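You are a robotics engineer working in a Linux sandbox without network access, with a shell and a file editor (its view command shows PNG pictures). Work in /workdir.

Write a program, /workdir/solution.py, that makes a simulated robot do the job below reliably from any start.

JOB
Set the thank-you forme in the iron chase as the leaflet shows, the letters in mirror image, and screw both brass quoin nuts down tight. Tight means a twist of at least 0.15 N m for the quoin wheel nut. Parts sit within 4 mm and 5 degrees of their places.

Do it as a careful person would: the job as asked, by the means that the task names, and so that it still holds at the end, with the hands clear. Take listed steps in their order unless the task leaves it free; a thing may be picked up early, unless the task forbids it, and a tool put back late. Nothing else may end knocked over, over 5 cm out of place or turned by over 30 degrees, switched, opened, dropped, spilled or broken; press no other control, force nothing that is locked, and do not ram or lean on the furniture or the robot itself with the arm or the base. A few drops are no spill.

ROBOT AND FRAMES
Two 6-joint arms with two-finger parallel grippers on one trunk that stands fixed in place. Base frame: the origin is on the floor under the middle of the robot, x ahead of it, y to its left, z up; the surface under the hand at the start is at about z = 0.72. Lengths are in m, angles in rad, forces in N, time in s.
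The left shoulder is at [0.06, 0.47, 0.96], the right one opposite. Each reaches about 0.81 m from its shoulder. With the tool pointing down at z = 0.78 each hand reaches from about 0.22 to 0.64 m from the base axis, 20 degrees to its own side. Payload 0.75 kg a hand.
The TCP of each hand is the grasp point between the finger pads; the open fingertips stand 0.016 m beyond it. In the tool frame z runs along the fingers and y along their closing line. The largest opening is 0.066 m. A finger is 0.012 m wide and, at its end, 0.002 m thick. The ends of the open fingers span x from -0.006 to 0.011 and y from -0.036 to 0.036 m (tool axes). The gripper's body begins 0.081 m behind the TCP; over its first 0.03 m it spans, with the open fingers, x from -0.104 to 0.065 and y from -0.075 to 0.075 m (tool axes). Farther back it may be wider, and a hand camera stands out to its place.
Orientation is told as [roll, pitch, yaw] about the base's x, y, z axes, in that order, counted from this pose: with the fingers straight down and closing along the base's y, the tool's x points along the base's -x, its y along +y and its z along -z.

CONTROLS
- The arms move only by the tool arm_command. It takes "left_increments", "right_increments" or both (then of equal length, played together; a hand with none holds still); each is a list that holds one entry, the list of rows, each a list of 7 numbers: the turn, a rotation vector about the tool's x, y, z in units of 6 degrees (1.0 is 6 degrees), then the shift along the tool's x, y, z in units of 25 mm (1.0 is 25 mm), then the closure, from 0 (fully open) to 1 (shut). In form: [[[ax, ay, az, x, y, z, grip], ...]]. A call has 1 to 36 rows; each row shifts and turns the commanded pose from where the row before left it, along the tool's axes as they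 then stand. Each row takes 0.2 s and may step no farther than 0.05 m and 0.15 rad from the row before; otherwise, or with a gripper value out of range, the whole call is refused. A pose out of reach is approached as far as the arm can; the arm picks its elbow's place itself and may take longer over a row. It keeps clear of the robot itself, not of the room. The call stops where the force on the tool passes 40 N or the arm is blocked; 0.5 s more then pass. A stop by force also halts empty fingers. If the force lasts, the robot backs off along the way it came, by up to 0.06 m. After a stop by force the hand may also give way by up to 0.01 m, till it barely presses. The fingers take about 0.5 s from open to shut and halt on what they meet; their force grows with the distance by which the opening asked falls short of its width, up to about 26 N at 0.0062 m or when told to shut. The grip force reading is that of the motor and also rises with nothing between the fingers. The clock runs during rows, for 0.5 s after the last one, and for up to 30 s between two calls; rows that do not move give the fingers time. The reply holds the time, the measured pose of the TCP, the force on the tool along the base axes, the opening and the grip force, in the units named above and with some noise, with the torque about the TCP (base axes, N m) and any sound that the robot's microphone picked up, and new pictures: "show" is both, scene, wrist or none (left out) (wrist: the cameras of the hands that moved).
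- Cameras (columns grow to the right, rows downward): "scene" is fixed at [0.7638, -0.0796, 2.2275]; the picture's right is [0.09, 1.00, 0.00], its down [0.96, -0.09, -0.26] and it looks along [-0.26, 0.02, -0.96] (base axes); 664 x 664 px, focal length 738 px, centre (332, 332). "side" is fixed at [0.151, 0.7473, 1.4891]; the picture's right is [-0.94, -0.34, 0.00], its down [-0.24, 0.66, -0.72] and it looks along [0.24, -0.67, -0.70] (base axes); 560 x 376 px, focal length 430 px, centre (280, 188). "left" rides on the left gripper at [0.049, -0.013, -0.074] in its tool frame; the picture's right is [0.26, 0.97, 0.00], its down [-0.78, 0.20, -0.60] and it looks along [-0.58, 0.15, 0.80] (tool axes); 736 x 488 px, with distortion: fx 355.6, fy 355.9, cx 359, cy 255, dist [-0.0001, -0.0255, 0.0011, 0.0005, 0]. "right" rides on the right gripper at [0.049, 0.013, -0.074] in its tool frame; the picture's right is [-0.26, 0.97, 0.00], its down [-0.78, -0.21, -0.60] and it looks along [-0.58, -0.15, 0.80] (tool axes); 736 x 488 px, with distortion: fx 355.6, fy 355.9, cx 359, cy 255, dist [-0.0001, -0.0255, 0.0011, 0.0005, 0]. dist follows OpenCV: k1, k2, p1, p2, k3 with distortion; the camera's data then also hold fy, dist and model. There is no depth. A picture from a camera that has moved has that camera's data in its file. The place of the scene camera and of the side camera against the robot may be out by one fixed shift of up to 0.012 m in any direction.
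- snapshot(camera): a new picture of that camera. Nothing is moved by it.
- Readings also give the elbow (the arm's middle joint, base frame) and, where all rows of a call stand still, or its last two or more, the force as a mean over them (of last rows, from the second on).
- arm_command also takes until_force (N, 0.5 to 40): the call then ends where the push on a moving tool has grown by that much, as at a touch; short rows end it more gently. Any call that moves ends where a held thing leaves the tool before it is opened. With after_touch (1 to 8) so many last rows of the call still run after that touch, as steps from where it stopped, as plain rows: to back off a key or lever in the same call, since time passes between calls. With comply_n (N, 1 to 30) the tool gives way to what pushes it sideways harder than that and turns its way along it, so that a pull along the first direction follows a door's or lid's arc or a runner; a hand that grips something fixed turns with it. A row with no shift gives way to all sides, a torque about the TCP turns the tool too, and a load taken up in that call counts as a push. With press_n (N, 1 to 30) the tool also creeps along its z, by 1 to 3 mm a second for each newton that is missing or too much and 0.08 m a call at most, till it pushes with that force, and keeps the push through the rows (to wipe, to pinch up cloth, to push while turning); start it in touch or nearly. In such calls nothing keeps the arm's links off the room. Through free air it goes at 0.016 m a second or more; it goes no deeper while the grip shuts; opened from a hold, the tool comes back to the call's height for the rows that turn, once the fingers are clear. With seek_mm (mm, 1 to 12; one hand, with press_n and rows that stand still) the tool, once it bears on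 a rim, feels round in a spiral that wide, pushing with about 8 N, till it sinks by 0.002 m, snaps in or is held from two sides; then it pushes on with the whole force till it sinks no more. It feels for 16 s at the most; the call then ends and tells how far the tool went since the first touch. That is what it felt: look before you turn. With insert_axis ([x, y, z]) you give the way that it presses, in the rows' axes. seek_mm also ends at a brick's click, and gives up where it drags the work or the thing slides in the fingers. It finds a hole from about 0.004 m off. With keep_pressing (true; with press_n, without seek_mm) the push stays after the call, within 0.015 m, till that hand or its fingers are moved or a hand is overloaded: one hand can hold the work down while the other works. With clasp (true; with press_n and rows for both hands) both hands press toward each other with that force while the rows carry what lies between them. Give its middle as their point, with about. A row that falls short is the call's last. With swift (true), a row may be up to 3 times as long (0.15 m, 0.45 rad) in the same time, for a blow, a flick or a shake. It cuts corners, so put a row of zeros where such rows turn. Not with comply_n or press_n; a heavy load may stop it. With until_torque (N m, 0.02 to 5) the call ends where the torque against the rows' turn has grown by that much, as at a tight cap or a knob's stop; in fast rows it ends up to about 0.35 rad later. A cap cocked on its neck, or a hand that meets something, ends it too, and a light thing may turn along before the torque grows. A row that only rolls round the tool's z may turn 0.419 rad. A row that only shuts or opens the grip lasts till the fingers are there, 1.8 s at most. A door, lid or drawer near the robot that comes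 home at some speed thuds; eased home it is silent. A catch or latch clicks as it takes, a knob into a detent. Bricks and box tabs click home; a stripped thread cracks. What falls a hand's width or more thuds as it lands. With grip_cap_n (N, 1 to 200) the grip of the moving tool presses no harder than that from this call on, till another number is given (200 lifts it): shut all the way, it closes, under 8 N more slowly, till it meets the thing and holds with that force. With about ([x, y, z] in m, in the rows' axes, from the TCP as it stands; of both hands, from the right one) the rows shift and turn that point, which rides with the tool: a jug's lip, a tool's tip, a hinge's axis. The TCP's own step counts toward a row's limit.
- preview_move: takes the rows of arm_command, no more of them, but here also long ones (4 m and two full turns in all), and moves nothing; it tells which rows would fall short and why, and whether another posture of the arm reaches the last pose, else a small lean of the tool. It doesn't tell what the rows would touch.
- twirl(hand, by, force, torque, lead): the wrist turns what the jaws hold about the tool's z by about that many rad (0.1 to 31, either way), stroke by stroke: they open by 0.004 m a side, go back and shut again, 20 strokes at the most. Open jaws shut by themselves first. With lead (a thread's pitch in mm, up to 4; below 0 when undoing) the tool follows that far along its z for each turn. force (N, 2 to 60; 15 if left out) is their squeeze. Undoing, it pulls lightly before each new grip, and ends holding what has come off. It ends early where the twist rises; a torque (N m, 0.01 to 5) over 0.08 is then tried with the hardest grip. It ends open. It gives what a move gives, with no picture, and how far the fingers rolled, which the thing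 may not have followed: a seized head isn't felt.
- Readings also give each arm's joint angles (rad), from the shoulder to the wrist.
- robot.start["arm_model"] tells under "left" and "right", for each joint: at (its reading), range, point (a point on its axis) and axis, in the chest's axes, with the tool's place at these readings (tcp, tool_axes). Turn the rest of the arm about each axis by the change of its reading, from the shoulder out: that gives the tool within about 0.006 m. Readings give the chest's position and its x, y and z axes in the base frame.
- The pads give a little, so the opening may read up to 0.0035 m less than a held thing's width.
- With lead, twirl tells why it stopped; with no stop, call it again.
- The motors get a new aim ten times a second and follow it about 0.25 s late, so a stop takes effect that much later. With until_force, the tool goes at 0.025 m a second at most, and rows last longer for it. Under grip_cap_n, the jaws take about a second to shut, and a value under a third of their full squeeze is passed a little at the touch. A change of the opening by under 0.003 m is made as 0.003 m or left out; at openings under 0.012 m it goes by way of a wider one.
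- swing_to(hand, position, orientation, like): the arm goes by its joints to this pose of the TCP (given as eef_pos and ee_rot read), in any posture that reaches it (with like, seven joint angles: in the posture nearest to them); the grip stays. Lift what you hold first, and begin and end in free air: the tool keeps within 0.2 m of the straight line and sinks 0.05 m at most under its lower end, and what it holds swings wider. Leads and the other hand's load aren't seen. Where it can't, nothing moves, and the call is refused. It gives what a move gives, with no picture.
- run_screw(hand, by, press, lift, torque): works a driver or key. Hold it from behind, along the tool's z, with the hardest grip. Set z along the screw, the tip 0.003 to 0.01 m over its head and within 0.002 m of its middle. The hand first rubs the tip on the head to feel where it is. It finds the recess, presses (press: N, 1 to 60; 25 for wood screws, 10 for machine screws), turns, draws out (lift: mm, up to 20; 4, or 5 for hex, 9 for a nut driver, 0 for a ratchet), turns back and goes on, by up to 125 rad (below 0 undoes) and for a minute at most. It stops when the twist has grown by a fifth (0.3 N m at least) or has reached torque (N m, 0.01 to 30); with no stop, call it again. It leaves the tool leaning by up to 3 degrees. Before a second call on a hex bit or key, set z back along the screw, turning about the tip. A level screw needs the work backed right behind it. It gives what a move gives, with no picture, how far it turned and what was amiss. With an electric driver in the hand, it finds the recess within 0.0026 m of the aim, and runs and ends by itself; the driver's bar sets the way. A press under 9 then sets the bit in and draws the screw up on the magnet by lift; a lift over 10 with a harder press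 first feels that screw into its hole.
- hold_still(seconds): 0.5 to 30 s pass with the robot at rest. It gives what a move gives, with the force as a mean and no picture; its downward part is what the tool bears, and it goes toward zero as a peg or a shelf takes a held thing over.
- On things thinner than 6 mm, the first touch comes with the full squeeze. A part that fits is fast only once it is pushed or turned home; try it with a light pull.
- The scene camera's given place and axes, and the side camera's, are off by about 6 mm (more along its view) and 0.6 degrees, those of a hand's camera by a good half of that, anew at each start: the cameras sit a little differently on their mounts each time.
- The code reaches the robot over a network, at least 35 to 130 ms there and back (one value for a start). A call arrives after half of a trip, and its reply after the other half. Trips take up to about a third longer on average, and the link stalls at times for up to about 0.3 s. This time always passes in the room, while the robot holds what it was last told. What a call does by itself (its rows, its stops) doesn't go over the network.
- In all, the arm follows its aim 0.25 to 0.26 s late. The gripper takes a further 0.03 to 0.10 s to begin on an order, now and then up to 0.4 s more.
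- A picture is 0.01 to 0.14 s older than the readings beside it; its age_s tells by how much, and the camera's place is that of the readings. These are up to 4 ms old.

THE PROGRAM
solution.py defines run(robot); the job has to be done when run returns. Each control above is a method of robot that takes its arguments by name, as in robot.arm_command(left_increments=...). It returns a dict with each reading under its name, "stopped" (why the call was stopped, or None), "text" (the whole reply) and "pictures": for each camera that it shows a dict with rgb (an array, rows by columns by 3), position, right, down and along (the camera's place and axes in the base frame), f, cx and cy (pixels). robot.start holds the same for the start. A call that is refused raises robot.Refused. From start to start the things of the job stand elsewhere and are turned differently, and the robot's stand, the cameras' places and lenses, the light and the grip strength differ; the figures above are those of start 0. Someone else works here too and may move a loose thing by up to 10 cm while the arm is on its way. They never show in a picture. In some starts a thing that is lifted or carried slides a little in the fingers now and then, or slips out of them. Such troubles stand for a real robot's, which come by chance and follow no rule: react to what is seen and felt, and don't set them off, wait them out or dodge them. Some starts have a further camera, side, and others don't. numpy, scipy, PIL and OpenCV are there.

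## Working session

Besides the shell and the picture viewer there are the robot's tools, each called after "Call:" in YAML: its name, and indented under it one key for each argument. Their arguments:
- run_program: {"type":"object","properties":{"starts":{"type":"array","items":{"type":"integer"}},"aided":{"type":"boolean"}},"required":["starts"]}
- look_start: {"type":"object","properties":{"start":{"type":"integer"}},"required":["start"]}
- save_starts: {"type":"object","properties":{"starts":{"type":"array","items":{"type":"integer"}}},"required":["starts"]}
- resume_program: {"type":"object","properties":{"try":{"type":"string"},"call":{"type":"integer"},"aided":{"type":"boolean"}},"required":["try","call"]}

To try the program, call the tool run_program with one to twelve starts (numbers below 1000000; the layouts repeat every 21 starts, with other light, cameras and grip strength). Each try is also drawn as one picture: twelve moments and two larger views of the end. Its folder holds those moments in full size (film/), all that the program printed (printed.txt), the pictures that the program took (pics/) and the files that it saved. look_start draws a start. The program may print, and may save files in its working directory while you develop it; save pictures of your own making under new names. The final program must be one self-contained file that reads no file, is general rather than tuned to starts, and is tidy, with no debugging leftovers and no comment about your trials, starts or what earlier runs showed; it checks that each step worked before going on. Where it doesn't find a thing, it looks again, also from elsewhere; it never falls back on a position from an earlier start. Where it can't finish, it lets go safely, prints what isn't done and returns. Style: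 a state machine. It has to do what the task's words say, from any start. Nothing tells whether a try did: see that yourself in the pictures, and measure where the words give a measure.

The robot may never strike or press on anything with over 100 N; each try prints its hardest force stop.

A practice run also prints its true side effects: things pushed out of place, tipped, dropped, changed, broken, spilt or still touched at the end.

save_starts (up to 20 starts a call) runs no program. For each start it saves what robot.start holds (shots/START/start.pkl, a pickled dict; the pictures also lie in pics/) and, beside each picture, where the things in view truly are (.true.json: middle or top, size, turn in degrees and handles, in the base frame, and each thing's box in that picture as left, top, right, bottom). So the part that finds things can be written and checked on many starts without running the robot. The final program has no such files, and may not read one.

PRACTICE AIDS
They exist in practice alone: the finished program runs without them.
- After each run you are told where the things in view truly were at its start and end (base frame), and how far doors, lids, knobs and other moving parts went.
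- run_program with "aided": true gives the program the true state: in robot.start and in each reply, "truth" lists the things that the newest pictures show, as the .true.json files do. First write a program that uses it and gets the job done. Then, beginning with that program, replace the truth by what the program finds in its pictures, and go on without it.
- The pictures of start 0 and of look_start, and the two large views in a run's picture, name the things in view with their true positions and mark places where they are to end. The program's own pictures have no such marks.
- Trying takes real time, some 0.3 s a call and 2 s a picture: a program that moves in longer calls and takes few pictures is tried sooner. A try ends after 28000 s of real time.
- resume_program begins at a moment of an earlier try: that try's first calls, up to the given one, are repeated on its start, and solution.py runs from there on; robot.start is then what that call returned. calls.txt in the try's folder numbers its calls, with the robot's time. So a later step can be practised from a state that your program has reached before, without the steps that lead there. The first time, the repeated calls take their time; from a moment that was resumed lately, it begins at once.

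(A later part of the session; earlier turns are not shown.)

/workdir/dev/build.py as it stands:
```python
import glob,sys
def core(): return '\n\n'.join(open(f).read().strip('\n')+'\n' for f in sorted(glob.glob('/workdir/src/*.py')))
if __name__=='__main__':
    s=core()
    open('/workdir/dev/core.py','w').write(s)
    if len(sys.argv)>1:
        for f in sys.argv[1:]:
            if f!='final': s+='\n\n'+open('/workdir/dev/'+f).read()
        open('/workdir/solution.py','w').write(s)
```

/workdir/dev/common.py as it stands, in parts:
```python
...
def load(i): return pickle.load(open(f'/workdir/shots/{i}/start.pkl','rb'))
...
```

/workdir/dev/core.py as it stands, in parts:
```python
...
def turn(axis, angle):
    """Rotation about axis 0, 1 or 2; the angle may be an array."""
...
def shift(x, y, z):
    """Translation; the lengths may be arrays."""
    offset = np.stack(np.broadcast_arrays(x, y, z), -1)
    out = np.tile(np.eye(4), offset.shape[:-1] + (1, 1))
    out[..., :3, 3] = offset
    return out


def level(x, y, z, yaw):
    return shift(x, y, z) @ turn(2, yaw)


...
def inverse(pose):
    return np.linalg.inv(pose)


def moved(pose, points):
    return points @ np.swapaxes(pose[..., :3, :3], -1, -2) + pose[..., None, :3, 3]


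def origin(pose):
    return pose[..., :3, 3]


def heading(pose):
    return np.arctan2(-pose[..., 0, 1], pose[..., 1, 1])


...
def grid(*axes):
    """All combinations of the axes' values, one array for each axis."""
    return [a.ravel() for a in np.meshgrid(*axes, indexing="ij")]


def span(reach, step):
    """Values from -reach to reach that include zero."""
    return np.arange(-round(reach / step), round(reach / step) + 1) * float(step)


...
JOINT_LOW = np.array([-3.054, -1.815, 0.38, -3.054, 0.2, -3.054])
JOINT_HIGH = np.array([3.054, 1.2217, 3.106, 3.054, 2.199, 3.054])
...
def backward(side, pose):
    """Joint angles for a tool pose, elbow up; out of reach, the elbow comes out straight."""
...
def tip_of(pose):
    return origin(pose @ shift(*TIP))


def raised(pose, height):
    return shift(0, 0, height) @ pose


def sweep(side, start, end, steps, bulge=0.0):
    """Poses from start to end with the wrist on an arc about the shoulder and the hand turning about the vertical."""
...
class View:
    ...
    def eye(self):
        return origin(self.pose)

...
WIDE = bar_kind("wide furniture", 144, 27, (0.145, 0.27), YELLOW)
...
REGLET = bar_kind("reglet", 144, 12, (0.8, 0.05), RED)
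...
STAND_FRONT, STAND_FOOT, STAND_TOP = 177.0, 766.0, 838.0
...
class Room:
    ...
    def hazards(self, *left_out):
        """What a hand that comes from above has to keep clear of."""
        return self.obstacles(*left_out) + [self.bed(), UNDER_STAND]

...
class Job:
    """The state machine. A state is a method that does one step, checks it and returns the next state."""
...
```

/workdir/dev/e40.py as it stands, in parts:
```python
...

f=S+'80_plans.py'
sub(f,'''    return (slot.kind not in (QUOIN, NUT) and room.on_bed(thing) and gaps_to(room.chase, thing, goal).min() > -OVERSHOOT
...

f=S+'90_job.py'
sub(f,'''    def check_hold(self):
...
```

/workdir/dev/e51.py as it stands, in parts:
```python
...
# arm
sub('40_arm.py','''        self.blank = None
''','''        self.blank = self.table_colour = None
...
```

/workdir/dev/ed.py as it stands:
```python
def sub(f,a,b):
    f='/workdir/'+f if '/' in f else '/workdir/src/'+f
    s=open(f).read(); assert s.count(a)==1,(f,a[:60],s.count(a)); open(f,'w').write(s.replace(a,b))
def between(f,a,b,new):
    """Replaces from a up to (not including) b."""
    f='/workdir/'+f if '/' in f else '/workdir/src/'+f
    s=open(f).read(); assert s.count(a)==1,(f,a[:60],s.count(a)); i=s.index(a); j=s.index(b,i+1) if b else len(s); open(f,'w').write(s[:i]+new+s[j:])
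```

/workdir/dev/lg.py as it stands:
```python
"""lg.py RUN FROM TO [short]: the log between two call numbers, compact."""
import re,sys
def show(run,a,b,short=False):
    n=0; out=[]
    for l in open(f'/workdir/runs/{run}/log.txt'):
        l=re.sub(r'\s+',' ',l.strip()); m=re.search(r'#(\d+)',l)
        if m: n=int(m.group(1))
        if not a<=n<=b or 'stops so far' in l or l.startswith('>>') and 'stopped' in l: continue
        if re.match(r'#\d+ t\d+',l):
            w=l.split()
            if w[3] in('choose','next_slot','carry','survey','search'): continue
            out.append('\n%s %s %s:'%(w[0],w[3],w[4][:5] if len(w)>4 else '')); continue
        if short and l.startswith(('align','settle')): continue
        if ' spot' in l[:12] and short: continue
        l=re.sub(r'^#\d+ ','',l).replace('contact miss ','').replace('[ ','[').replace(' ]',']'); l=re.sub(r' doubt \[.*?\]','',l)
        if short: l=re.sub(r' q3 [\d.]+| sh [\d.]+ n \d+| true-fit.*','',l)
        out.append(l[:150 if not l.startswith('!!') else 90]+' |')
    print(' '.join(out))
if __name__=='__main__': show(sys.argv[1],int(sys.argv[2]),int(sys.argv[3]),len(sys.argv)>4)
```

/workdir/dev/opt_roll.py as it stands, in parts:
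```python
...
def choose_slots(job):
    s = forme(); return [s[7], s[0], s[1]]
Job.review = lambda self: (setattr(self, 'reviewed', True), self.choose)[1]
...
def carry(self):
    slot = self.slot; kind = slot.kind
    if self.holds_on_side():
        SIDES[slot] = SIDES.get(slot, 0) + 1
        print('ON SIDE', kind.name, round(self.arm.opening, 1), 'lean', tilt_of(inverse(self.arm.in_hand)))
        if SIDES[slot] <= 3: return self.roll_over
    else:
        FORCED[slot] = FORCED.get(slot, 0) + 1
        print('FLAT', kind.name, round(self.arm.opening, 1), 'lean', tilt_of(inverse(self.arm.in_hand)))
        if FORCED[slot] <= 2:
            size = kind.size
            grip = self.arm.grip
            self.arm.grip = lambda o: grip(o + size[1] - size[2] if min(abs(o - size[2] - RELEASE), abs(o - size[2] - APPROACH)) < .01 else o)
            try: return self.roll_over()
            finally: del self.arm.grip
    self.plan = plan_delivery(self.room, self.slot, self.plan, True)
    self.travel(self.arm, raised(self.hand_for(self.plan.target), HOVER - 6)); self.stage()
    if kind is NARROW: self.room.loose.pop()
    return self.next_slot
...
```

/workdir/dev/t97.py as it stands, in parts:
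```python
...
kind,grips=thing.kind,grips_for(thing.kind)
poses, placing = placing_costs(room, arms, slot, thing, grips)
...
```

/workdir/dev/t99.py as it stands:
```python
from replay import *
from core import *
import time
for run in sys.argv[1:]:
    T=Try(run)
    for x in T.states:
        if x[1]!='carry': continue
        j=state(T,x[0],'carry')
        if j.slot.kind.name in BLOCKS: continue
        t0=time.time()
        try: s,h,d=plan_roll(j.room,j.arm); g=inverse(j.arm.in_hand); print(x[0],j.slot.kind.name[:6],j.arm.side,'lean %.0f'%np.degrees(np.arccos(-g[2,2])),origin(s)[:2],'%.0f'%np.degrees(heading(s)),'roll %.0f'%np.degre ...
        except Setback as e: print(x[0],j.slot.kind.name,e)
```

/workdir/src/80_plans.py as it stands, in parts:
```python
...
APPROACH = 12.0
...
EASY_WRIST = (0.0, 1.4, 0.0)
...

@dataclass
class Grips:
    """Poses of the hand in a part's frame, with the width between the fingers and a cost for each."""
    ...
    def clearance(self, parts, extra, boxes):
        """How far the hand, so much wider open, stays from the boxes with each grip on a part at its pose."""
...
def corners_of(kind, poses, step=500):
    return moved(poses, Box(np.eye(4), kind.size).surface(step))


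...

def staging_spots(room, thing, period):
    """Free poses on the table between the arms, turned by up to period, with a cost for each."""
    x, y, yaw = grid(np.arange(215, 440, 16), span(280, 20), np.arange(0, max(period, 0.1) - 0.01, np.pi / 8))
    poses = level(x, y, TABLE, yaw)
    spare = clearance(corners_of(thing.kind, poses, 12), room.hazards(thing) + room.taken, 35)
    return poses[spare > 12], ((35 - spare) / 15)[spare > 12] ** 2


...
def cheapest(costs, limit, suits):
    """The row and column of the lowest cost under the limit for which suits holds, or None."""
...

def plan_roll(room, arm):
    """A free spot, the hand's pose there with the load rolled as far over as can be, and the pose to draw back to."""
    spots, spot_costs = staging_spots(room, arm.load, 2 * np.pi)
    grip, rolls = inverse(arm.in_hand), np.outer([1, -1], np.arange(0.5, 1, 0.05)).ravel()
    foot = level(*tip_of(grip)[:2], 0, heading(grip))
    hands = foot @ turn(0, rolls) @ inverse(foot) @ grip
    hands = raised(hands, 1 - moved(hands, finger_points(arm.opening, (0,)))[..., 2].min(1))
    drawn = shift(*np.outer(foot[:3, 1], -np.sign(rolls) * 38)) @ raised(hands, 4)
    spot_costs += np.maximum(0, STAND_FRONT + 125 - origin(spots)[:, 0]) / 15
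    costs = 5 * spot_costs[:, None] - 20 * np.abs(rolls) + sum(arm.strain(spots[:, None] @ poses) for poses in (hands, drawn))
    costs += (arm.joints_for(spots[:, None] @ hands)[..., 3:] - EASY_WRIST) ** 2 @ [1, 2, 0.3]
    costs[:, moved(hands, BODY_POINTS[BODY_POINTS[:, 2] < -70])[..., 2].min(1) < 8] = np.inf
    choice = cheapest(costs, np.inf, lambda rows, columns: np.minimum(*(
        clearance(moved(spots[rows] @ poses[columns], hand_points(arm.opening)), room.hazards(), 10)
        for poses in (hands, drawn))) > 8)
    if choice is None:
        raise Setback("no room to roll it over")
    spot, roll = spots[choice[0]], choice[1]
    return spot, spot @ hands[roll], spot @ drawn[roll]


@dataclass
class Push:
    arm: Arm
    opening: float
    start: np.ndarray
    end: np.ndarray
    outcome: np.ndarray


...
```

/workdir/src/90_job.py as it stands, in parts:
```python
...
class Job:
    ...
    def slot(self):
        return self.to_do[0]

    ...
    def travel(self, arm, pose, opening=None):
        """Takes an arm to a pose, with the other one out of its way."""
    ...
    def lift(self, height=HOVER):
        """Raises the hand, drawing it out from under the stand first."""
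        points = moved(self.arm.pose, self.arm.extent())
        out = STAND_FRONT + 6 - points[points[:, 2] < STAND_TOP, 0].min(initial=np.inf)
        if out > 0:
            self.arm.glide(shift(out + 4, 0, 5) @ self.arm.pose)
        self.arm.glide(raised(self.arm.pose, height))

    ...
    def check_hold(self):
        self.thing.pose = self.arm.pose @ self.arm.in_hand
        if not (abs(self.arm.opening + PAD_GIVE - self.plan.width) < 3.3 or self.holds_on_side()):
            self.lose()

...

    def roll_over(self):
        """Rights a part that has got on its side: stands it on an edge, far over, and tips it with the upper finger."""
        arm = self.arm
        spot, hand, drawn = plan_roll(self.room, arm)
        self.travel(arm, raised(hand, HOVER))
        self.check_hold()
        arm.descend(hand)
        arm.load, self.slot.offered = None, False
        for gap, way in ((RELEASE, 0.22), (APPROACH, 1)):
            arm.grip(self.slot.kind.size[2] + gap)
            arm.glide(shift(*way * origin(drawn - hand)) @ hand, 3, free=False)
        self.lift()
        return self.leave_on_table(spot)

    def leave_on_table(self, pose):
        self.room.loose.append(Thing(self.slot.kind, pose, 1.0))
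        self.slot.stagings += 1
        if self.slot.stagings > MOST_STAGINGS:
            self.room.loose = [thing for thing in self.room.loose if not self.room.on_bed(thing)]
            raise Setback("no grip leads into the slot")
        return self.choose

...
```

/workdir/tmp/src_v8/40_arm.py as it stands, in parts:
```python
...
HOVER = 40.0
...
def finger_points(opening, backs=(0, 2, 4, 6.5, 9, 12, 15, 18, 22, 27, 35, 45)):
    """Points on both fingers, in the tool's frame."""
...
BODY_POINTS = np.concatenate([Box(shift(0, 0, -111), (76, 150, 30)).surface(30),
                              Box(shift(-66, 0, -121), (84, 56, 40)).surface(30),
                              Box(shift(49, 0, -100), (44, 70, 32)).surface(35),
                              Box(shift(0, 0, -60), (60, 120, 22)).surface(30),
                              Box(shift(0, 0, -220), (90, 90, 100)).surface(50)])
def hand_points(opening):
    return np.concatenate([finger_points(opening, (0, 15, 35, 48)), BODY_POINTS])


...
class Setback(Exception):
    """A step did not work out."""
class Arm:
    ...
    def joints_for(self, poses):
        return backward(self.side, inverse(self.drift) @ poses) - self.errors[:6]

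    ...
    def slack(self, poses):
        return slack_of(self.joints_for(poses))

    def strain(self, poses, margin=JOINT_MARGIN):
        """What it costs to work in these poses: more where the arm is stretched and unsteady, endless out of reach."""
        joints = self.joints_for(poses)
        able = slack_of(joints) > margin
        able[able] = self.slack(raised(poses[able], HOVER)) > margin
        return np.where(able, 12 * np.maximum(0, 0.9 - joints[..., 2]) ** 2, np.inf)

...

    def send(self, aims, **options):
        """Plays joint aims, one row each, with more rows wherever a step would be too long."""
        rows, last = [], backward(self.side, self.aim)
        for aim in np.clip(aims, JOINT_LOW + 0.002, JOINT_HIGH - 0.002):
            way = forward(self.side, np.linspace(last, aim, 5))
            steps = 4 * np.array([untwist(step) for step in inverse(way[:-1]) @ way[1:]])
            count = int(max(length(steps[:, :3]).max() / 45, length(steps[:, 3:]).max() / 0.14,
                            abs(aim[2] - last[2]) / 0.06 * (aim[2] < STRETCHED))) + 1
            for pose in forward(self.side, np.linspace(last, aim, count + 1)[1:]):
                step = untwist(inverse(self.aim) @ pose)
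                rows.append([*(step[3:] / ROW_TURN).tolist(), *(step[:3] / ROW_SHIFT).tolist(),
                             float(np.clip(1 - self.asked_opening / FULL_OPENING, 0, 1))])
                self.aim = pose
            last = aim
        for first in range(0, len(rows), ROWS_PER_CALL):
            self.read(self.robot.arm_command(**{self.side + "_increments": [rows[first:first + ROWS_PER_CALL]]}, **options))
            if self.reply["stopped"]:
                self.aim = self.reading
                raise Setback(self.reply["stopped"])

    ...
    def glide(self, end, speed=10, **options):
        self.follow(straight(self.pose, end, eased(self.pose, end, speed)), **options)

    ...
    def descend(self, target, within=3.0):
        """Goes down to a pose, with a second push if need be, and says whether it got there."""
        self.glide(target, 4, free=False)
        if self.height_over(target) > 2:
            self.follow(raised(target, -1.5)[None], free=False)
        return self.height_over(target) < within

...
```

```bash
cd /workdir/dev; export OMP_NUM_THREADS=1 OPENBLAS_NUM_THREADS=1; cat > e1.py <<'E'
from ed import *
between('80_plans.py','def plan_roll(room, arm):','@dataclass\nclass Push','''def plan_roll(room, arm):
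    """Where the load comes to lie, and the ends of the hand's sideways stroke there with the load rolled far over."""
    spots, spot_costs = staging_spots(room, arm.load, 2 * np.pi)
    spot_costs += np.maximum(0, STAND_FRONT + 125 - origin(spots)[:, 0]) / 15
    grip, rolls = inverse(arm.in_hand), np.outer([1, -1], np.arange(0.6, 1, 0.04)).ravel()
    foot = level(*tip_of(grip)[:2], 0, heading(grip))
    hands = foot @ turn(0, rolls) @ inverse(foot) @ grip
    hands = raised(hands, 1.5 - moved(hands, finger_points(arm.opening, (0,)))[..., 2].min(1))
    back, on = (shift(*np.outer(foot[:3, 1], -np.sign(rolls) * way)) for way in (-30, 40))
    starts, ends = back @ hands, on @ raised(hands, 2)
    costs = 3 * spot_costs[:, None] - 40 * np.abs(rolls) + sum(arm.strain(spots[:, None] @ poses) for poses in (starts, ends))
    costs += (arm.joints_for(spots[:, None] @ hands)[..., 3:] - EASY_WRIST) ** 2 @ [1, 2, 0.3]
    costs[:, moved(hands, BODY_POINTS[BODY_POINTS[:, 2] < -70])[..., 2].min(1) < 8] = np.inf
    points, outline = hand_points(arm.opening), corners_of(arm.load.kind, np.eye(4), 12)

    def suits(rows, columns):
        sweeping = [(starts, points), (hands, points), (ends, points), (back, outline), (on, outline)]
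        spare = np.min([clearance(moved(spots[rows] @ poses[columns], shape), room.hazards(), 10) for poses, shape in sweeping], 0)
        return [gap > 6 and arm.slack(sweep(arm.side, arm.pose, raised(start, HOVER), np.linspace(0, 1, 20))).min() > 0.015
                for gap, start in zip(spare, spots[rows] @ starts[columns])]

    choice = cheapest(costs, np.inf, suits)
    if choice is None:
        raise Setback("no room to roll it over")
    spot, roll = spots[choice[0]], choice[1]
    return spot, spot @ starts[roll], spot @ ends[roll]


''')
between('90_job.py','    def roll_over(self):','    def leave_on_table','''    def roll_over(self):
        """Rights a part that has got on its side: draws it along on an edge, leaning far over, and lets it tip."""
        arm = self.arm
        spot, start, end = plan_roll(self.room, arm)
        self.travel(arm, raised(start, HOVER))
        self.check_hold()
        arm.descend(start)
        arm.load, self.slot.offered = None, False
        arm.glide(end, 20, free=False, openings={3: self.slot.kind.size[2] + APPROACH})
        self.lift()
        return self.leave_on_table(spot)

''')
sub('40_arm.py','''    def send(self, aims, **options):
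        """Plays joint aims, one row each, with more rows wherever a step would be too long."""
        rows, last = [], backward(self.side, self.aim)
        for aim in np.clip(aims, JOINT_LOW + 0.002, JOINT_HIGH - 0.002):
''','''    def send(self, aims, openings=None, **options):
        """Plays joint aims, one row each, with more rows wherever a step would be too long.

        The openings tell, by the number of an aim, where the grip changes on the way.
        """
        rows, last = [], backward(self.side, self.aim)
        for number, aim in enumerate(np.clip(aims, JOINT_LOW + 0.002, JOINT_HIGH - 0.002)):
            self.asked_opening = (openings or {}).get(number, self.asked_opening)
''')
between('dev/opt_roll.py','            size = kind.size','    self.plan = plan_delivery','''            size = kind.size; glide = self.arm.glide
            self.arm.glide = lambda *a, **k: glide(*a, **{**k, **({'openings': {3: size[1] + APPROACH}} if 'openings' in k else {})})
            try: return self.roll_over()
            finally: del self.arm.glide
''')
sub('dev/opt_roll.py','return [s[7], s[0], s[1]]','return [s[7], s[0]]')
sub('dev/opt_roll.py','FORCED[slot] <= 2','FORCED[slot] <= (3 if kind is REGLET else 2)')
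sub('dev/opt_roll.py','SIDES[slot] <= 3','SIDES[slot] <= 4')
E
python e1.py; python build.py hook.py opt_roll.py; timeout 500 python t99.py 029_start112 029_start114 2>&1 | cut -c1-200
```

```text
105 reglet no room to roll it over
128 reglet no room to roll it over
148 reglet no room to roll it over
168 reglet left lean 19 [279. 260.] 23 roll -44 [338.4 253.4 728.7] [-27.2  64.5   2. ] q [-0.2  0.6  2.3 -1.4  0.8  0.9] route 9 0.9s
190 reglet left lean 0 [391. 200.] 90 roll -37 [362.8 199.8 726.7] [70.  0.  2.] q [-0.6  0.9  1.3 -0.3  1.4  1.1] route 17 1.1s
211 reglet no room to roll it over
230 narrow furniture no room to roll it over
248 narrow furniture no room to roll it over
268 narrow furniture no room to roll it over
287 wide furniture no room to roll it over
289 wide furniture no room to roll it over
291 wide furniture no room to roll it over
111 reglet right lean 25 [ 311. -260.] 112 roll 37 [ 295.  -292.2  727.8] [64.6 26.9  2. ] q [ 0.3  0.7  1.9  0.5  1.3 -1.7] route 24 0.6s
132 reglet right lean 26 [ 311. -260.] 112 roll 37 [ 294.1 -291.3  728.4] [64.9 26.1  2. ] q [ 0.3  0.7  1.9  0.5  1.3 -1.7] route 11 0.4s
153 reglet right lean 19 [ 343. -280.] 158 roll 46 [ 399.1 -272.9  728.9] [-27.1 -64.5   2. ] q [ 0.1  0.7  2.1  1.3  0.9 -0.7] route 9 0.3s
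173 reglet right lean 25 [ 311. -280.] -23 roll -39 [ 279.5 -296.4  728.6] [27.4 64.4  2. ] q [ 1.   0.7  2.  -0.5  1.2  1.8] route 8 0.3s
195 reglet right lean 19 [ 279. -200.] 90 roll 46 [ 251.3 -262.8  728.9] [70. -1.  2.] q [ 0.4  0.7  2.   0.7  1.2 -1.5] route 14 0.4s
214 narrow right lean 25 [ 343. -280.] 135 roll -44 [ 380.1 -278.7  729.7] [-49.4 -49.6   2. ] q [0.1 0.6 2.3 1.7 0.8 2.3] route 40 0.4s
236 narrow right lean 13 [359. 160.] 23 roll 46 [324.6 175.9 729.2] [ 26.6 -64.7   2. ] q [1.  1.2 0.9 1.  0.6 0.1] route 28 0.3s
256 narrow right lean 12 [ 295. -280.] -23 roll -48 [ 259.6 -295.7  728.7] [26.3 64.9  2. ] q [ 1.   0.8  1.8 -0.3  1.4  1.6] route 21 0.3s
277 narrow right lean 13 [ 295. -280.] -23 roll -48 [ 259.4 -295.1  729.4] [26.3 64.9  2. ] q [ 1.   0.8  1.8 -0.3  1.4  1.6] route 20 0.3s
295 wide f right lean 32 [ 311. -280.] 90 roll 43 [ 283.6 -330.1  733.8] [70.   1.2  2. ] q [ 0.1  0.7  2.   0.7  1.2 -1.7] route 9 0.4s
317 wide f right lean 31 [ 327. -280.] 90 roll 44 [ 299.6 -329.1  733.8] [70. -0.  2.] q [ 0.1  0.7  2.   0.7  1.2 -1.7] route 11 0.4s
338 wide f right lean 25 [ 343. -260.] -23 roll -46 [ 286.1 -265.8  733.8] [26.5 64.8  2. ] q [ 1.   0.8  1.8 -0.5  1.4  1.6] route 9 0.3s
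```

```bash
cd /workdir/dev; export OMP_NUM_THREADS=1 OPENBLAS_NUM_THREADS=1; cat > e1.py <<'E'
from ed import *
sub('80_plans.py','''def staging_spots(room, thing, period):
    """Free poses on the table between the arms, turned by up to period, with a cost for each."""
    x, y, yaw = grid(np.arange(215, 440, 16), span(280, 20),''','''def staging_spots(room, thing, period, further=0):
    """Free poses on the table between the arms, or so much further out, turned by up to period, with a cost for each."""
    x, y, yaw = grid(np.arange(215, 440 + further / 2, 16), span(280 + further, 20),''')
sub('80_plans.py','''    spots, spot_costs = staging_spots(room, arm.load, 2 * np.pi)
    spot_costs +=''','''    spots, spot_costs = staging_spots(room, arm.load, 2 * np.pi, 240)
    spot_costs +=''')
E
python e1.py; python build.py hook.py opt_roll.py; timeout 500 python t99.py 029_start112 029_start118 2>&1 | cut -c1-200
```

```text
105 reglet right lean 6 [ 327. -500.] -67 roll -50 [ 302.  -511.7  727.8] [64.6 27.   2. ] q [ 0.1  0.8  1.9 -0.3  1.3  1.4] route 13 0.7s
128 reglet left lean 26 [471. 400.] 112 roll -44 [427.2 435.3 728.3] [64.8 26.4  2. ] q [ 0.2  0.9  1.5 -0.5  1.4  1.5] route 27 0.6s
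148 reglet left lean 26 [471. 400.] 112 roll -44 [426.4 436.6 729. ] [64.7 26.8  2. ] q [ 0.2  0.9  1.5 -0.5  1.4  1.5] route 24 0.6s
168 reglet left lean 19 [343. 400.] -23 roll -46 [380.4 353.4 728.9] [26.3 64.9  2. ] q [-0.1  0.9  1.7 -0.5  1.3  0.8] route 10 0.6s
190 reglet left lean 0 [455. 520.] 158 roll -50 [444.6 494.4 728.2] [26.7 64.7  2. ] q [ 0.3  1.   1.4 -0.5  1.4  1.1] route 27 0.7s
211 reglet left lean 25 [439. 460.] -113 roll 44 [405.4 449.5 729. ] [ 64.7 -26.7   2. ] q [-0.4  0.9  1.6  0.5  1.4 -1.6] route 14 0.6s
230 narrow right lean 22 [ 359. -520.] -90 roll -45 [ 332.2 -493.7  729.7] [70.   1.6  2. ] q [ 0.1  0.8  1.8 -0.3  1.4  1.6] route 15 0.6s
248 narrow right lean 20 [ 471. -520.] -67 roll -46 [ 434.7 -507.   729.7] [64.5 27.2  2. ] q [ 0.2  0.9  1.4 -0.5  1.5  1.4] route 18 0.6s
268 narrow right lean 19 [ 519. -520.] -45 roll -46 [ 481.7 -522.3  729.6] [49.9 49.1  2. ] q [ 0.2  0.9  1.4 -0.7  1.4  1.2] route 21 0.6s
287 wide f right lean 19 [ 375. -440.] 68 roll 50 [ 339.9 -453.5  734.2] [ 65. -26.   2.] q [-0.3  0.8  1.8  0.4  1.4 -1.6] route 10 0.6s
289 wide f right lean 19 [ 375. -440.] 68 roll 50 [ 339.9 -453.5  734.2] [ 65. -26.   2.] q [-0.3  0.8  1.8  0.4  1.4 -1.6] route 10 0.6s
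291 wide f right lean 19 [ 375. -440.] 68 roll 50 [ 339.9 -453.5  734.2] [ 65. -26.   2.] q [-0.3  0.8  1.8  0.4  1.4 -1.6] route 10 0.7s
109 reglet right lean 19 [ 455. -320.] -23 roll -47 [ 419.  -332.4  728.2] [26.9 64.6  2. ] q [ 0.7  0.9  1.5 -0.6  1.4  1.3] route 28 0.7s
129 reglet right lean 25 [ 375. -300.] -113 roll -43 [ 361.3 -265.1  728.3] [ 64.7 -26.7   2. ] q [0.5 1.  1.2 0.2 1.7 2.2] route 30 0.7s
149 reglet right lean 26 [ 439. -320.] -45 roll -44 [ 405.  -324.5  729.1] [49.6 49.4  2. ] q [ 0.7  0.9  1.4 -0.5  1.5  1.6] route 14 0.7s
171 reglet right lean 26 [ 439. -320.] -45 roll -44 [ 405.1 -324.3  729.1] [49.5 49.5  2. ] q [ 0.7  0.9  1.4 -0.5  1.5  1.5] route 14 0.7s
211 reglet right lean 13 [ 343. -340.] 180 roll -48 [ 394.5 -368.   728.7] [ 0.2 70.   2. ] q [ 0.6  0.9  1.5 -0.5  1.4  1. ] route 14 0.6s
231 reglet right lean 19 [ 439. -300.] -23 roll -46 [ 408.2 -317.   728.9] [26.9 64.6  2. ] q [ 0.7  0.9  1.5 -0.6  1.4  1.4] route 21 0.7s
251 narrow right lean 1 [ 439. -320.] 180 roll -53 [ 436.1 -343.7  729.3] [ 0.2 70.   2. ] q [ 0.7  1.   1.4 -0.6  1.5  1. ] route 12 0.7s
274 narrow right lean 6 [ 455. -280.] -0 roll -50 [ 455.7 -309.6  728.6] [ 0. 70.  2.] q [ 0.7  1.   1.4 -0.7  1.4  1. ] route 15 0.7s
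294 narrow right lean 7 [ 455. -280.] -0 roll -50 [ 456.4 -305.4  729.4] [ 0.2 70.   2. ] q [ 0.7  1.   1.3 -0.7  1.4  1. ] route 21 0.7s
318 narrow right lean 0 [ 423. -320.] 180 roll -50 [ 448.4 -349.1  728.2] [ 0.5 70.   2. ] q [ 0.6  1.   1.4 -0.6  1.4  1. ] route 15 0.6s
338 narrow right lean 6 [ 391. -340.] 180 roll -50 [ 417.7 -365.1  729.3] [ 0.5 70.   2. ] q [ 0.6  0.9  1.5 -0.6  1.4  1. ] route 20 0.6s
357 wide f right lean 31 [ 343. -220.] 112 roll 43 [ 337.7 -276.3  733.7] [64.4 27.4  2. ] q [ 0.3  0.9  1.6  0.5  1.5 -1.7] route 12 0.8s
381 wide f right lean 31 [ 343. -220.] 112 roll 43 [ 338.8 -276.   733.8] [64.8 26.4  2. ] q [ 0.3  0.9  1.6  0.5  1.5 -1.7] route 9 0.8s
402 wide f left lean 32 [311. 520.] 90 roll -43 [283.7 567.2 733.8] [70.   0.8  2. ] q [ 0.6  0.8  1.8 -0.2  1.5  2. ] route 39 0.7s
410 wide f left lean 32 [311. 520.] 90 roll -43 [283.7 567.2 733.8] [70.   0.7  2. ] q [ 0.6  0.8  1.8 -0.2  1.5  2. ] route 25 0.7s
```

Call:
run_program:
  starts: [112,114,118]
  aided: true

```text
start 112: the program ran to its end; ended at 621 s after 266 calls; force stops 0; side effects: none; picture: runs/030_start112/film.png
truly, at the start (base frame, m): wood letter o block middle [0.308, -0.177, 0.732], turned -24.0 degrees; wood letter t block middle [0.559, 0.272, 0.732], turned -176.0 degrees; wood heart ornament middle [0.338, -0.095, 0.732], turned -177.0 degrees; wood letter n block middle [0.322, 0.194, 0.732], turned 10.0 degrees; wood letter u block middle [0.548, 0.42, 0.732], turned 169.0 degrees; wood letter k block middle [0.373, 0.465, 0.732], turned 74.0 degrees; wood letter a block middle [0.205, -0.003, 0.732], turned -106.0 degrees; wood heart ornament middle [0.332, 0.069, 0.732], turned 24.0 degrees; wood letter h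 block middle [0.483, 0.247, 0.732], turned -101.0 degrees; wood letter y block middle [0.21, 0.311, 0.732], turned -64.0 degrees; wide furniture block middle [0.246, -0.284, 0.727], turned 161.0 degrees; wide furniture block middle [0.386, -0.326, 0.727], turned 84.0 degrees; narrow furniture block middle [0.628, -0.438, 0.727], turned -58.0 degrees; narrow furniture block middle [0.616, -0.587, 0.727], turned 173.0 degrees; reglet strip middle [0.399, -0.487, 0.727], turned -12.0 degrees; quoin bar middle [0.475, -0.33, 0.727], turned -87.0 degrees
truly, at the end (base frame, m): wood letter o block middle [0.308, -0.177, 0.732], turned -24.0 degrees; wood letter t block middle [0.559, 0.272, 0.732], turned -176.0 degrees; wood heart ornament middle [0.338, -0.095, 0.732], turned -177.0 degrees; wood letter n block middle [0.322, 0.194, 0.732], turned 10.0 degrees; wood letter u block middle [0.548, 0.42, 0.732], turned 169.0 degrees; wood letter k block middle [0.373, 0.465, 0.732], turned 74.0 degrees; wood letter a block middle [0.205, -0.003, 0.732], turned -106.0 degrees; wood heart ornament middle [0.332, 0.069, 0.732], turned 24.0 degrees; wood letter h block middle [0.483, 0.247, 0.732], turned -101.0 degrees; wood letter y block middle [0.21, 0.311, 0.732], turned -64.0 degrees; wide furniture block middle [0.246, -0.284, 0.727], turned 161.0 degrees; wide furniture block middle [0.386, -0.326, 0.727], turned 84.0 degrees; narrow furniture block middle [0.33, 0.118, 0.727], turned 112.0 degrees; narrow furniture block middle [0.616, -0.587, 0.727], turned 173.0 degrees; reglet strip middle [0.281, 0.001, 0.726], turned 89.0 degrees; quoin bar middle [0.475, -0.33, 0.727], turned -87.0 degrees
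FLAT reglet 10.8 lean 6
ON SIDE reglet 12.7 lean 6
ON SIDE reglet 12.7 lean 6
grasp: the part does not show under the hand
ON SIDE reglet 12.7 lean 0
ON SIDE reglet 12.7 lean 6
ON SIDE reglet 12.7 lean 0
FLAT narrow furniture 14.9 lean 19
FLAT narrow furniture 14.9 lean 19
FLAT narrow furniture 14.9 lean 19
to do 0

start 114: the program ran to its end; ended at 655 s after 278 calls; force stops 0; side effects: none; picture: runs/030_start114/film.png
truly, at the start (base frame, m): wood letter o block middle [0.295, 0.27, 0.732], turned 157.0 degrees; wood letter t block middle [0.298, 0.04, 0.732], turned 173.0 degrees; wood heart ornament middle [0.478, 0.428, 0.732], turned 14.0 degrees; wood letter n block middle [0.335, -0.054, 0.732], turned 95.0 degrees; wood letter u block middle [0.309, 0.21, 0.732], turned -81.0 degrees; wood letter k block middle [0.445, 0.231, 0.732], turned 58.0 degrees; wood letter a block middle [0.469, 0.51, 0.732], turned 132.0 degrees; wood heart ornament middle [0.602, 0.253, 0.732], turned -172.0 degrees; wood letter h block middle [0.566, 0.4, 0.732], turned -130.0 degrees; wood letter y block middle [0.48, 0.165, 0.732], turned -76.0 degrees; wide furniture block middle [0.468, -0.276, 0.727], turned 76.0 degrees; wide furniture block middle [0.364, -0.175, 0.727], turned -74.0 degrees; narrow furniture block middle [0.243, -0.38, 0.727], turned 154.0 degrees; narrow furniture block middle [0.642, -0.43, 0.727], turned -97.0 degrees; reglet strip middle [0.391, -0.547, 0.727], turned 16.0 degrees; quoin bar middle [0.55, -0.268, 0.727], turned -89.0 degrees
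truly, at the end (base frame, m): wood letter o block middle [0.295, 0.27, 0.732], turned 157.0 degrees; wood letter t block middle [0.298, 0.04, 0.732], turned 173.0 degrees; wood heart ornament middle [0.478, 0.428, 0.732], turned 14.0 degrees; wood letter n block middle [0.335, -0.054, 0.732], turned 95.0 degrees; wood letter u block middle [0.309, 0.21, 0.732], turned -81.0 degrees; wood letter k block middle [0.445, 0.231, 0.732], turned 58.0 degrees; wood letter a block middle [0.469, 0.51, 0.732], turned 132.0 degrees; wood heart ornament middle [0.602, 0.253, 0.732], turned -172.0 degrees; wood letter h block middle [0.566, 0.4, 0.732], turned -130.0 degrees; wood letter y block middle [0.48, 0.165, 0.732], turned -76.0 degrees; wide furniture block middle [0.468, -0.276, 0.727], turned 76.0 degrees; wide furniture block middle [0.364, -0.175, 0.727], turned -74.0 degrees; narrow furniture block middle [0.243, -0.38, 0.727], turned 154.0 degrees; narrow furniture block middle [0.362, 0.082, 0.727], turned 179.0 degrees; reglet strip middle [0.26, -0.032, 0.726], turned -68.0 degrees; quoin bar middle [0.55, -0.268, 0.727], turned -89.0 degrees
FLAT reglet 10.9 lean 25
ON SIDE reglet 12.9 lean 26
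ON SIDE reglet 12.9 lean 19
ON SIDE reglet 12.9 lean 25
FLAT reglet 10.9 lean 19
ON SIDE reglet 12.9 lean 32
ON SIDE reglet 12.9 lean 32
FLAT narrow furniture 14.8 lean 13
FLAT narrow furniture 14.8 lean 13
FLAT narrow furniture 14.8 lean 13
to do 0

start 118: the program ran to its end; ended at 833 s after 356 calls; force stops 0; side effects: none; picture: runs/030_start118/film.png
truly, at the start (base frame, m): wood letter o block middle [0.364, 0.301, 0.732], turned -60.0 degrees; wood letter t block middle [0.467, 0.378, 0.732], turned -40.0 degrees; wood heart ornament middle [0.393, 0.521, 0.732], turned 138.0 degrees; wood letter n block middle [0.538, 0.44, 0.732], turned 87.0 degrees; wood letter u block middle [0.295, 0.302, 0.732], turned 49.0 degrees; wood letter k block middle [0.31, 0.134, 0.732], turned -15.0 degrees; wood letter a block middle [0.56, 0.365, 0.732], turned -96.0 degrees; wood heart ornament middle [0.208, 0.344, 0.732], turned 140.0 degrees; wood letter h block middle [0.407, 0.219, 0.732], turned 121.0 degrees; wood letter y block middle [0.476, 0.608, 0.732], turned -87.0 degrees; wide furniture block middle [0.22, -0.042, 0.727], turned 168.0 degrees; wide furniture block middle [0.349, -0.21, 0.727], turned -119.0 degrees; narrow furniture block middle [0.384, -0.406, 0.727], turned -86.0 degrees; narrow furniture block middle [0.282, -0.503, 0.727], turned 60.0 degrees; reglet strip middle [0.294, -0.336, 0.727], turned 18.0 degrees; quoin bar middle [0.584, -0.155, 0.727], turned 11.0 degrees
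truly, at the end (base frame, m): 
FLAT reglet 10.9 lean 19
grasp: the part does not show under the hand
grasp: the part does not show under the hand
ON SIDE reglet 12.9 lean 13
FLAT reglet 10.9 lean 26
ON SIDE reglet 12.9 lean 26
FLAT reglet 10.9 lean 20
ON SIDE reglet 12.9 lean 13
FLAT reglet 10.9 lean 25
FLAT narrow furniture 14.8 lean 6
grasp: the part has turned in the fingers
ON SIDE narrow furniture 12.9 lean 15
FLAT narrow furniture 14.8 lean 6
ON SIDE narrow furniture 12.9 lean 0
grasp: stopped in row 7 (right hand): the held thing left the tool; the commanded pose is now the measured one
recover: the narrow furniture is not where it was
FLAT narrow furniture 14.8 lean 1
to do 0
```

```bash
cd /workdir/dev; export OMP_NUM_THREADS=1 OPENBLAS_NUM_THREADS=1; python t100.py 030_start112 030_start114 030_start118 2>&1 | cut -c1-200
```

```text
108 regl op 10.8 t 3.2 roll 50 (-1.2,7.1 low 0.8) (62.9,11.0 low -0.1) -> back 17.6 yaw -1
126 regl op 12.7 t 2.2 roll 50 (-1.1,8.1 low 1.1) (63.6,12.0 low 0.1) -> back 6.8 yaw 0
144 regl op 12.7 t 2.7 roll 50 (-2.2,8.6 low 1.5) (64.0,11.9 low 0.0) -> back 5.5 yaw 0
171 regl op 12.7 t 2.2 roll 50 (-1.9,8.7 low 2.0) (63.6,11.5 low -0.1) -> back 7.7 yaw -0
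188 regl op 12.7 t 3.4 roll 50 (-1.2,8.6 low 1.6) (63.4,11.7 low -0.1) -> back 12.0 yaw 0
224 narr op 14.9 t 3.5 roll 46 (-0.8,10.0 low 1.9) (67.1,12.8 low 0.1) -> back 3.0 yaw -0
242 narr op 14.9 t 3.4 roll 46 (-1.4,9.3 low 1.1) (67.6,12.9 low 0.2) -> back 3.2 yaw 0
111 regl op 10.9 t 4.1 roll 44 (0.2,8.1 low 1.2) (66.0,10.9 low -0.2) -> back 27.3 yaw 1
128 regl op 12.9 t 3.9 roll 44 (-0.2,8.8 low 1.2) (65.9,11.7 low -0.3) -> back 11.7 yaw 0
146 regl op 12.9 t 3.0 roll 46 (-0.4,9.5 low 2.1) (67.4,11.9 low -0.1) -> back 13.1 yaw -0
164 regl op 12.9 t 4.5 roll 44 (-1.0,9.8 low 2.3) (66.3,11.8 low -0.2) -> back 22.4 yaw 1
182 regl op 10.9 t 3.5 roll 46 (-0.4,8.6 low 1.9) (67.3,11.2 low -0.1) -> back 19.6 yaw -0
199 regl op 12.9 t 3.6 roll 41 (-1.1,9.1 low 1.3) (65.3,12.0 low 0.0) -> back 13.8 yaw 0
235 narr op 14.8 t 3.5 roll 48 (-1.2,9.5 low 1.5) (63.3,12.6 low -0.1) -> back 6.2 yaw -1
253 narr op 14.8 t 3.1 roll 48 (-1.1,9.6 low 1.6) (62.1,12.4 low -0.4) -> back 8.5 yaw 0
109 regl op 10.9 t 5.1 roll 47 (-1.3,7.5 low 0.8) (65.8,9.0 low -2.5) -> back 13.0 yaw 1
146 regl op 12.9 t 2.2 roll 48 (-1.9,8.7 low 1.4) (68.5,10.5 low -1.6) -> back 16.8 yaw -1
165 regl op 10.9 t 5.5 roll 43 (-2.0,7.6 low 0.8) (67.7,8.8 low -2.3) -> back 20.2 yaw 1
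183 regl op 12.9 t 3.5 roll 44 (-0.2,8.3 low 0.7) (69.3,11.1 low -0.9) -> back 23.6 yaw 1
201 regl op 10.9 t 4.1 roll 45 (0.0,7.9 low 1.2) (69.6,10.0 low -1.3) -> back 15.9 yaw 2
222 regl op 12.9 t 3.1 roll 48 (-0.5,7.9 low 0.5) (68.7,10.3 low -1.8) -> back 19.8 yaw 0
259 narr op 14.8 t 7.1 roll 50 (-0.9,9.0 low 1.2) (68.8,11.4 low -1.4) -> back 22.4 yaw -1
279 narr op 12.9 t 5.7 roll 48 (-0.5,11.7 low 4.3) (-0.3,9.8 low 2.5) (68.5,9.4 low -2.8) -> back 20.4 yaw 9
298 narr op 14.8 t 5.9 roll 50 (-1.0,9.9 low 2.0) (69.6,11.9 low -0.8) -> back 25.4 yaw -0
315 narr op 12.9 t 3.5 roll 50 (-0.9,7.7 low 0.9) (70.5,9.9 low -1.8) -> back 22.5 yaw -0
```

```bash
cd /workdir/dev; export OMP_NUM_THREADS=1 OPENBLAS_NUM_THREADS=1; cat > e1.py <<'E'
from ed import *
sub('80_plans.py','''raised(hands, 1.5 - moved''','''raised(hands, 3.5 - moved''')
sub('80_plans.py','''for way in (-30, 40))''','''for way in (-38, 34))''')
sub('80_plans.py','''on @ raised(hands, 2)''','''on @ raised(hands, 1)''')
sub('90_job.py','''openings={3: self''','''openings={4: self''')
sub('dev/opt_roll.py',"{3: size[1]","{4: size[1]")
sub('dev/opt_roll.py',"(3 if kind is REGLET else 2)","(3 if kind is REGLET else 1)")
E
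python e1.py; python build.py hook.py opt_roll.py
```

```text
(no output)
```

Call:
run_program:
  starts: [112,114]
  aided: true

```text
start 112: the program ran to its end; ended at 641 s after 275 calls; force stops 0; side effects: none; picture: runs/031_start112/film.png
truly, at the start (base frame, m): wood letter o block middle [0.308, -0.177, 0.732], turned -24.0 degrees; wood letter t block middle [0.559, 0.272, 0.732], turned -176.0 degrees; wood heart ornament middle [0.338, -0.095, 0.732], turned -177.0 degrees; wood letter n block middle [0.322, 0.194, 0.732], turned 10.0 degrees; wood letter u block middle [0.548, 0.42, 0.732], turned 169.0 degrees; wood letter k block middle [0.373, 0.465, 0.732], turned 74.0 degrees; wood letter a block middle [0.205, -0.003, 0.732], turned -106.0 degrees; wood heart ornament middle [0.332, 0.069, 0.732], turned 24.0 degrees; wood letter h block middle [0.483, 0.247, 0.732], turned -101.0 degrees; wood letter y block middle [0.21, 0.311, 0.732], turned -64.0 degrees; wide furniture block middle [0.246, -0.284, 0.727], turned 161.0 degrees; wide furniture block middle [0.386, -0.326, 0.727], turned 84.0 degrees; narrow furniture block middle [0.628, -0.438, 0.727], turned -58.0 degrees; narrow furniture block middle [0.616, -0.587, 0.727], turned 173.0 degrees; reglet strip middle [0.399, -0.487, 0.727], turned -12.0 degrees; quoin bar middle [0.475, -0.33, 0.727], turned -87.0 degrees
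truly, at the end (base frame, m): wood letter o block middle [0.308, -0.177, 0.732], turned -24.0 degrees; wood letter t block middle [0.559, 0.272, 0.732], turned -176.0 degrees; wood heart ornament middle [0.338, -0.095, 0.732], turned -177.0 degrees; wood letter n block middle [0.322, 0.194, 0.732], turned 10.0 degrees; wood letter u block middle [0.548, 0.42, 0.732], turned 169.0 degrees; wood letter k block middle [0.373, 0.465, 0.732], turned 74.0 degrees; wood letter a block middle [0.205, -0.003, 0.732], turned -106.0 degrees; wood heart ornament middle [0.332, 0.069, 0.732], turned 24.0 degrees; wood letter h block middle [0.483, 0.247, 0.732], turned -101.0 degrees; wood letter y block middle [0.21, 0.311, 0.732], turned -64.0 degrees; wide furniture block middle [0.246, -0.284, 0.727], turned 161.0 degrees; wide furniture block middle [0.386, -0.326, 0.727], turned 84.0 degrees; narrow furniture block middle [0.628, -0.438, 0.727], turned -58.0 degrees; narrow furniture block middle [0.329, 0.116, 0.727], turned 112.0 degrees; reglet strip middle [0.28, -0.001, 0.727], turned -91.0 degrees; quoin bar middle [0.475, -0.33, 0.727], turned -87.0 degrees
FLAT reglet 10.8 lean 6
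ON SIDE reglet 12.7 lean 6
FLAT reglet 10.8 lean 6
ON SIDE reglet 12.7 lean 1
FLAT reglet 10.8 lean 6
ON SIDE reglet 12.7 lean 1
FLAT reglet 10.8 lean 6
FLAT narrow furniture 14.9 lean 23
ON SIDE narrow furniture 12.7 lean 19
FLAT narrow furniture 14.9 lean 19
to do 0

start 114: the program ran to its end; ended at 673 s after 294 calls; force stops 0; side effects: none; picture: runs/031_start114/film.png
truly, at the start (base frame, m): wood letter o block middle [0.295, 0.27, 0.732], turned 157.0 degrees; wood letter t block middle [0.298, 0.04, 0.732], turned 173.0 degrees; wood heart ornament middle [0.478, 0.428, 0.732], turned 14.0 degrees; wood letter n block middle [0.335, -0.054, 0.732], turned 95.0 degrees; wood letter u block middle [0.309, 0.21, 0.732], turned -81.0 degrees; wood letter k block middle [0.445, 0.231, 0.732], turned 58.0 degrees; wood letter a block middle [0.469, 0.51, 0.732], turned 132.0 degrees; wood heart ornament middle [0.602, 0.253, 0.732], turned -172.0 degrees; wood letter h block middle [0.566, 0.4, 0.732], turned -130.0 degrees; wood letter y block middle [0.48, 0.165, 0.732], turned -76.0 degrees; wide furniture block middle [0.468, -0.276, 0.727], turned 76.0 degrees; wide furniture block middle [0.364, -0.175, 0.727], turned -74.0 degrees; narrow furniture block middle [0.243, -0.38, 0.727], turned 154.0 degrees; narrow furniture block middle [0.642, -0.43, 0.727], turned -97.0 degrees; reglet strip middle [0.391, -0.547, 0.727], turned 16.0 degrees; quoin bar middle [0.55, -0.268, 0.727], turned -89.0 degrees
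truly, at the end (base frame, m): wood letter o block middle [0.295, 0.27, 0.732], turned 157.0 degrees; wood letter t block middle [0.298, 0.04, 0.732], turned 173.0 degrees; wood heart ornament middle [0.478, 0.428, 0.732], turned 14.0 degrees; wood letter n block middle [0.335, -0.054, 0.732], turned 95.0 degrees; wood letter u block middle [0.309, 0.21, 0.732], turned -81.0 degrees; wood letter k block middle [0.445, 0.231, 0.732], turned 58.0 degrees; wood letter a block middle [0.469, 0.51, 0.732], turned 132.0 degrees; wood heart ornament middle [0.602, 0.253, 0.732], turned -172.0 degrees; wood letter h block middle [0.566, 0.4, 0.732], turned -130.0 degrees; wood letter y block middle [0.48, 0.165, 0.732], turned -76.0 degrees; wide furniture block middle [0.468, -0.276, 0.727], turned 76.0 degrees; wide furniture block middle [0.364, -0.175, 0.727], turned -74.0 degrees; narrow furniture block middle [0.361, 0.081, 0.727], turned 0.0 degrees; narrow furniture block middle [0.642, -0.43, 0.727], turned -97.0 degrees; reglet strip middle [0.263, -0.038, 0.727], turned -68.0 degrees; quoin bar middle [0.55, -0.268, 0.727], turned -89.0 degrees
FLAT reglet 10.9 lean 26
ON SIDE reglet 12.9 lean 26
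FLAT reglet 10.9 lean 19
ON SIDE reglet 12.9 lean 26
ON SIDE reglet 12.9 lean 20
FLAT reglet 10.9 lean 19
ON SIDE reglet 12.9 lean 25
FLAT reglet 10.9 lean 31
FLAT narrow furniture 14.8 lean 6
ON SIDE narrow furniture 12.9 lean 12
FLAT narrow furniture 14.8 lean 13
to do 0
```

```bash
cd /workdir/dev; cat resume.py; sed -n 108,140p hook.py | cut -c1-240; grep -n "^!!" ../runs/026_start119/log.txt | head -12; python lg.py 026_start119 150 190 s | cut -c1-260
```

```text
"""resume.py RUN STATECALL [STATE] extra.py...: builds a solution that goes on from a recorded state."""
from replay import *
import build
T=Try(sys.argv[1]); rest=sys.argv[3:]; name=rest.pop(0) if rest and not rest[0].endswith('.py') else None
n=int(sys.argv[2]); x=[x for x in T.states if x[0]==n and name in (None,x[1])][0]
import base64
open('/workdir/solution.py','w').write(build.core()+'\n\n'+open('hook.py').read()+'\nRESUME = %r\n'%((x[1],base64.b64encode(x[2]).decode()),)+''.join('\n'+open(f).read() for f in rest)); print(x[1])
        return step(watched)
    job.step = logged


def run(robot):
    global LOG
    LOG = open('log.txt', 'w'); robot = Recorder(robot); G = globals(); real = print
    G['print'] = lambda *a, **k: (real(*a, **k), k or real('!! #%d' % robot.n, *a, file=LOG, flush=True))
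    if 'RESUME' in G:
        job, first = thaw(base64.b64decode(RESUME[1]), robot)[0], RESUME[0]
        if 'before' in G: before(job)
    else:
        job, first = Job(robot), 'prepare'
        if 'choose_slots' in G: job.to_do = choose_slots(job)
    instrument(job)
    try:
        state = getattr(job, first)
        while state and robot.n < G.get('MOST_CALLS', 2600): state = job.step(state)
        if not state: job.finish()
        print('to do', len(job.to_do))
        pickle.dump((robot.n, 'end', freeze(job)), open('states.pkl', 'ab'))
        if 'after' in G: after(job)
    except Exception:
        traceback.print_exc(); log(traceback.format_exc())
87:!! #148 carry: stopped in row 6 (right hand): the held thing left the tool; the commanded pose is now the measured one
89:!! #150 recover: the wide furniture is not where it was
106:!! #169 carry: stopped in row 6 (right hand): the held thing left the tool; the commanded pose is now the measured one
108:!! #171 recover: the wide furniture is not where it was
818:!! #929 inspect: the wide furniture is not where it was
828:!! #947 inspect: the wide furniture is not where it was
838:!! #965 inspect: the wide furniture is not where it was
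883:!! #985 inspect: the wide furniture is not where it was
892:!! #997 inspect: the wide furniture is not where it was
901:!! #1009 inspect: the wide furniture is not where it was
910:!! #1021 inspect: the wide furniture is not where it was
919:!! #1033 inspect: the wide furniture is not where it was
!! #150 recover: the wide furniture is not where it was | 
#150 recover wide: 
#153 retrieve wide: retrieve 0.96 [325.1 -586.2 719.8] [-0. 0. 125.3] flat | 
#156 inspect wide: 
#159 grasp wide: plan awk 1.9 right tilt 25 tip [1.9 0. 3.6] w 27 gap [12. 6.9] 538.9 -69.7 726.0 89.6d | near wide furniture moved [1.8 -0.1 -0.2 -0. 0. -0.1] | [-0.6 0.5 0.2] F [-4.8 0.5 4.9] tq -0.07 op 39.1 | in hand [0.6 0. -0.5 -0.1 -0.2 0.2] open 26.0 |
#169 recover wide: !! #171 recover: the wide furniture is not where it was | 
#171 recover wide: 
#174 review wide: near narrow furniture moved [-1.3 0.1 0. -0. -0. 0.1] | near narrow furniture moved [-0.3 0.4 0. -0. -0. -0.] |
```

```bash
cd /workdir/dev; export OMP_NUM_THREADS=1 OPENBLAS_NUM_THREADS=1; cat > opt_r.py <<'E'
MOST_CALLS = 150
_next = Job.next_slot
def next_slot(self):
    done = self.slot.kind is WIDE
    state = _next(self)
    return None if done else state
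Job.next_slot = next_slot
E
python resume.py 026_start119 171 recover opt_r.py; grep -n "^171\|^ *171\b" ../runs/026_start119/calls.txt | head -2
```

```text
recover
171:171 385.2 s swing_to
```

Call:
resume_program:
  try: "026_start119"
  call: 171

```text
start 119: the program ran to its end; ended at 526 s after 66 calls; force stops 0; side effects: none; picture: runs/032_start119/film.png
truly, at the start (base frame, m): wood letter o block middle [0.552, 0.336, 0.732], turned 29.0 degrees; wood letter t block middle [0.604, 0.266, 0.732], turned -62.0 degrees; wood heart ornament middle [0.416, 0.172, 0.732], turned -92.0 degrees; wood letter n block middle [0.374, 0.107, 0.732], turned -37.0 degrees; wood letter u block middle [0.421, 0.443, 0.732], turned 144.0 degrees; wood letter k block middle [0.538, 0.427, 0.732], turned -33.0 degrees; wood letter a block middle [0.368, 0.356, 0.732], turned -178.0 degrees; wood heart ornament middle [0.567, 0.186, 0.732], turned -24.0 degrees; wood letter h block middle [0.305, 0.291, 0.732], turned -131.0 degrees; wood letter y block middle [0.304, 0.123, 0.732], turned 88.0 degrees; wide furniture block middle [0.335, -0.593, 0.727], turned -51.0 degrees; wide furniture block middle [0.419, -0.355, 0.727], turned 45.0 degrees; narrow furniture block middle [0.488, -0.49, 0.727], turned -90.0 degrees; narrow furniture block middle [0.485, -0.447, 0.727], turned -86.0 degrees; reglet strip middle [0.325, -0.317, 0.727], turned 93.0 degrees; quoin bar middle [0.519, -0.329, 0.727], turned -98.0 degrees
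truly, at the end (base frame, m): 
Not done: K, N, A, H, T, reglet, heart, U, O, Y, heart, wide furniture, narrow furniture, quoin, quoin, nut, nut
to do 17
```

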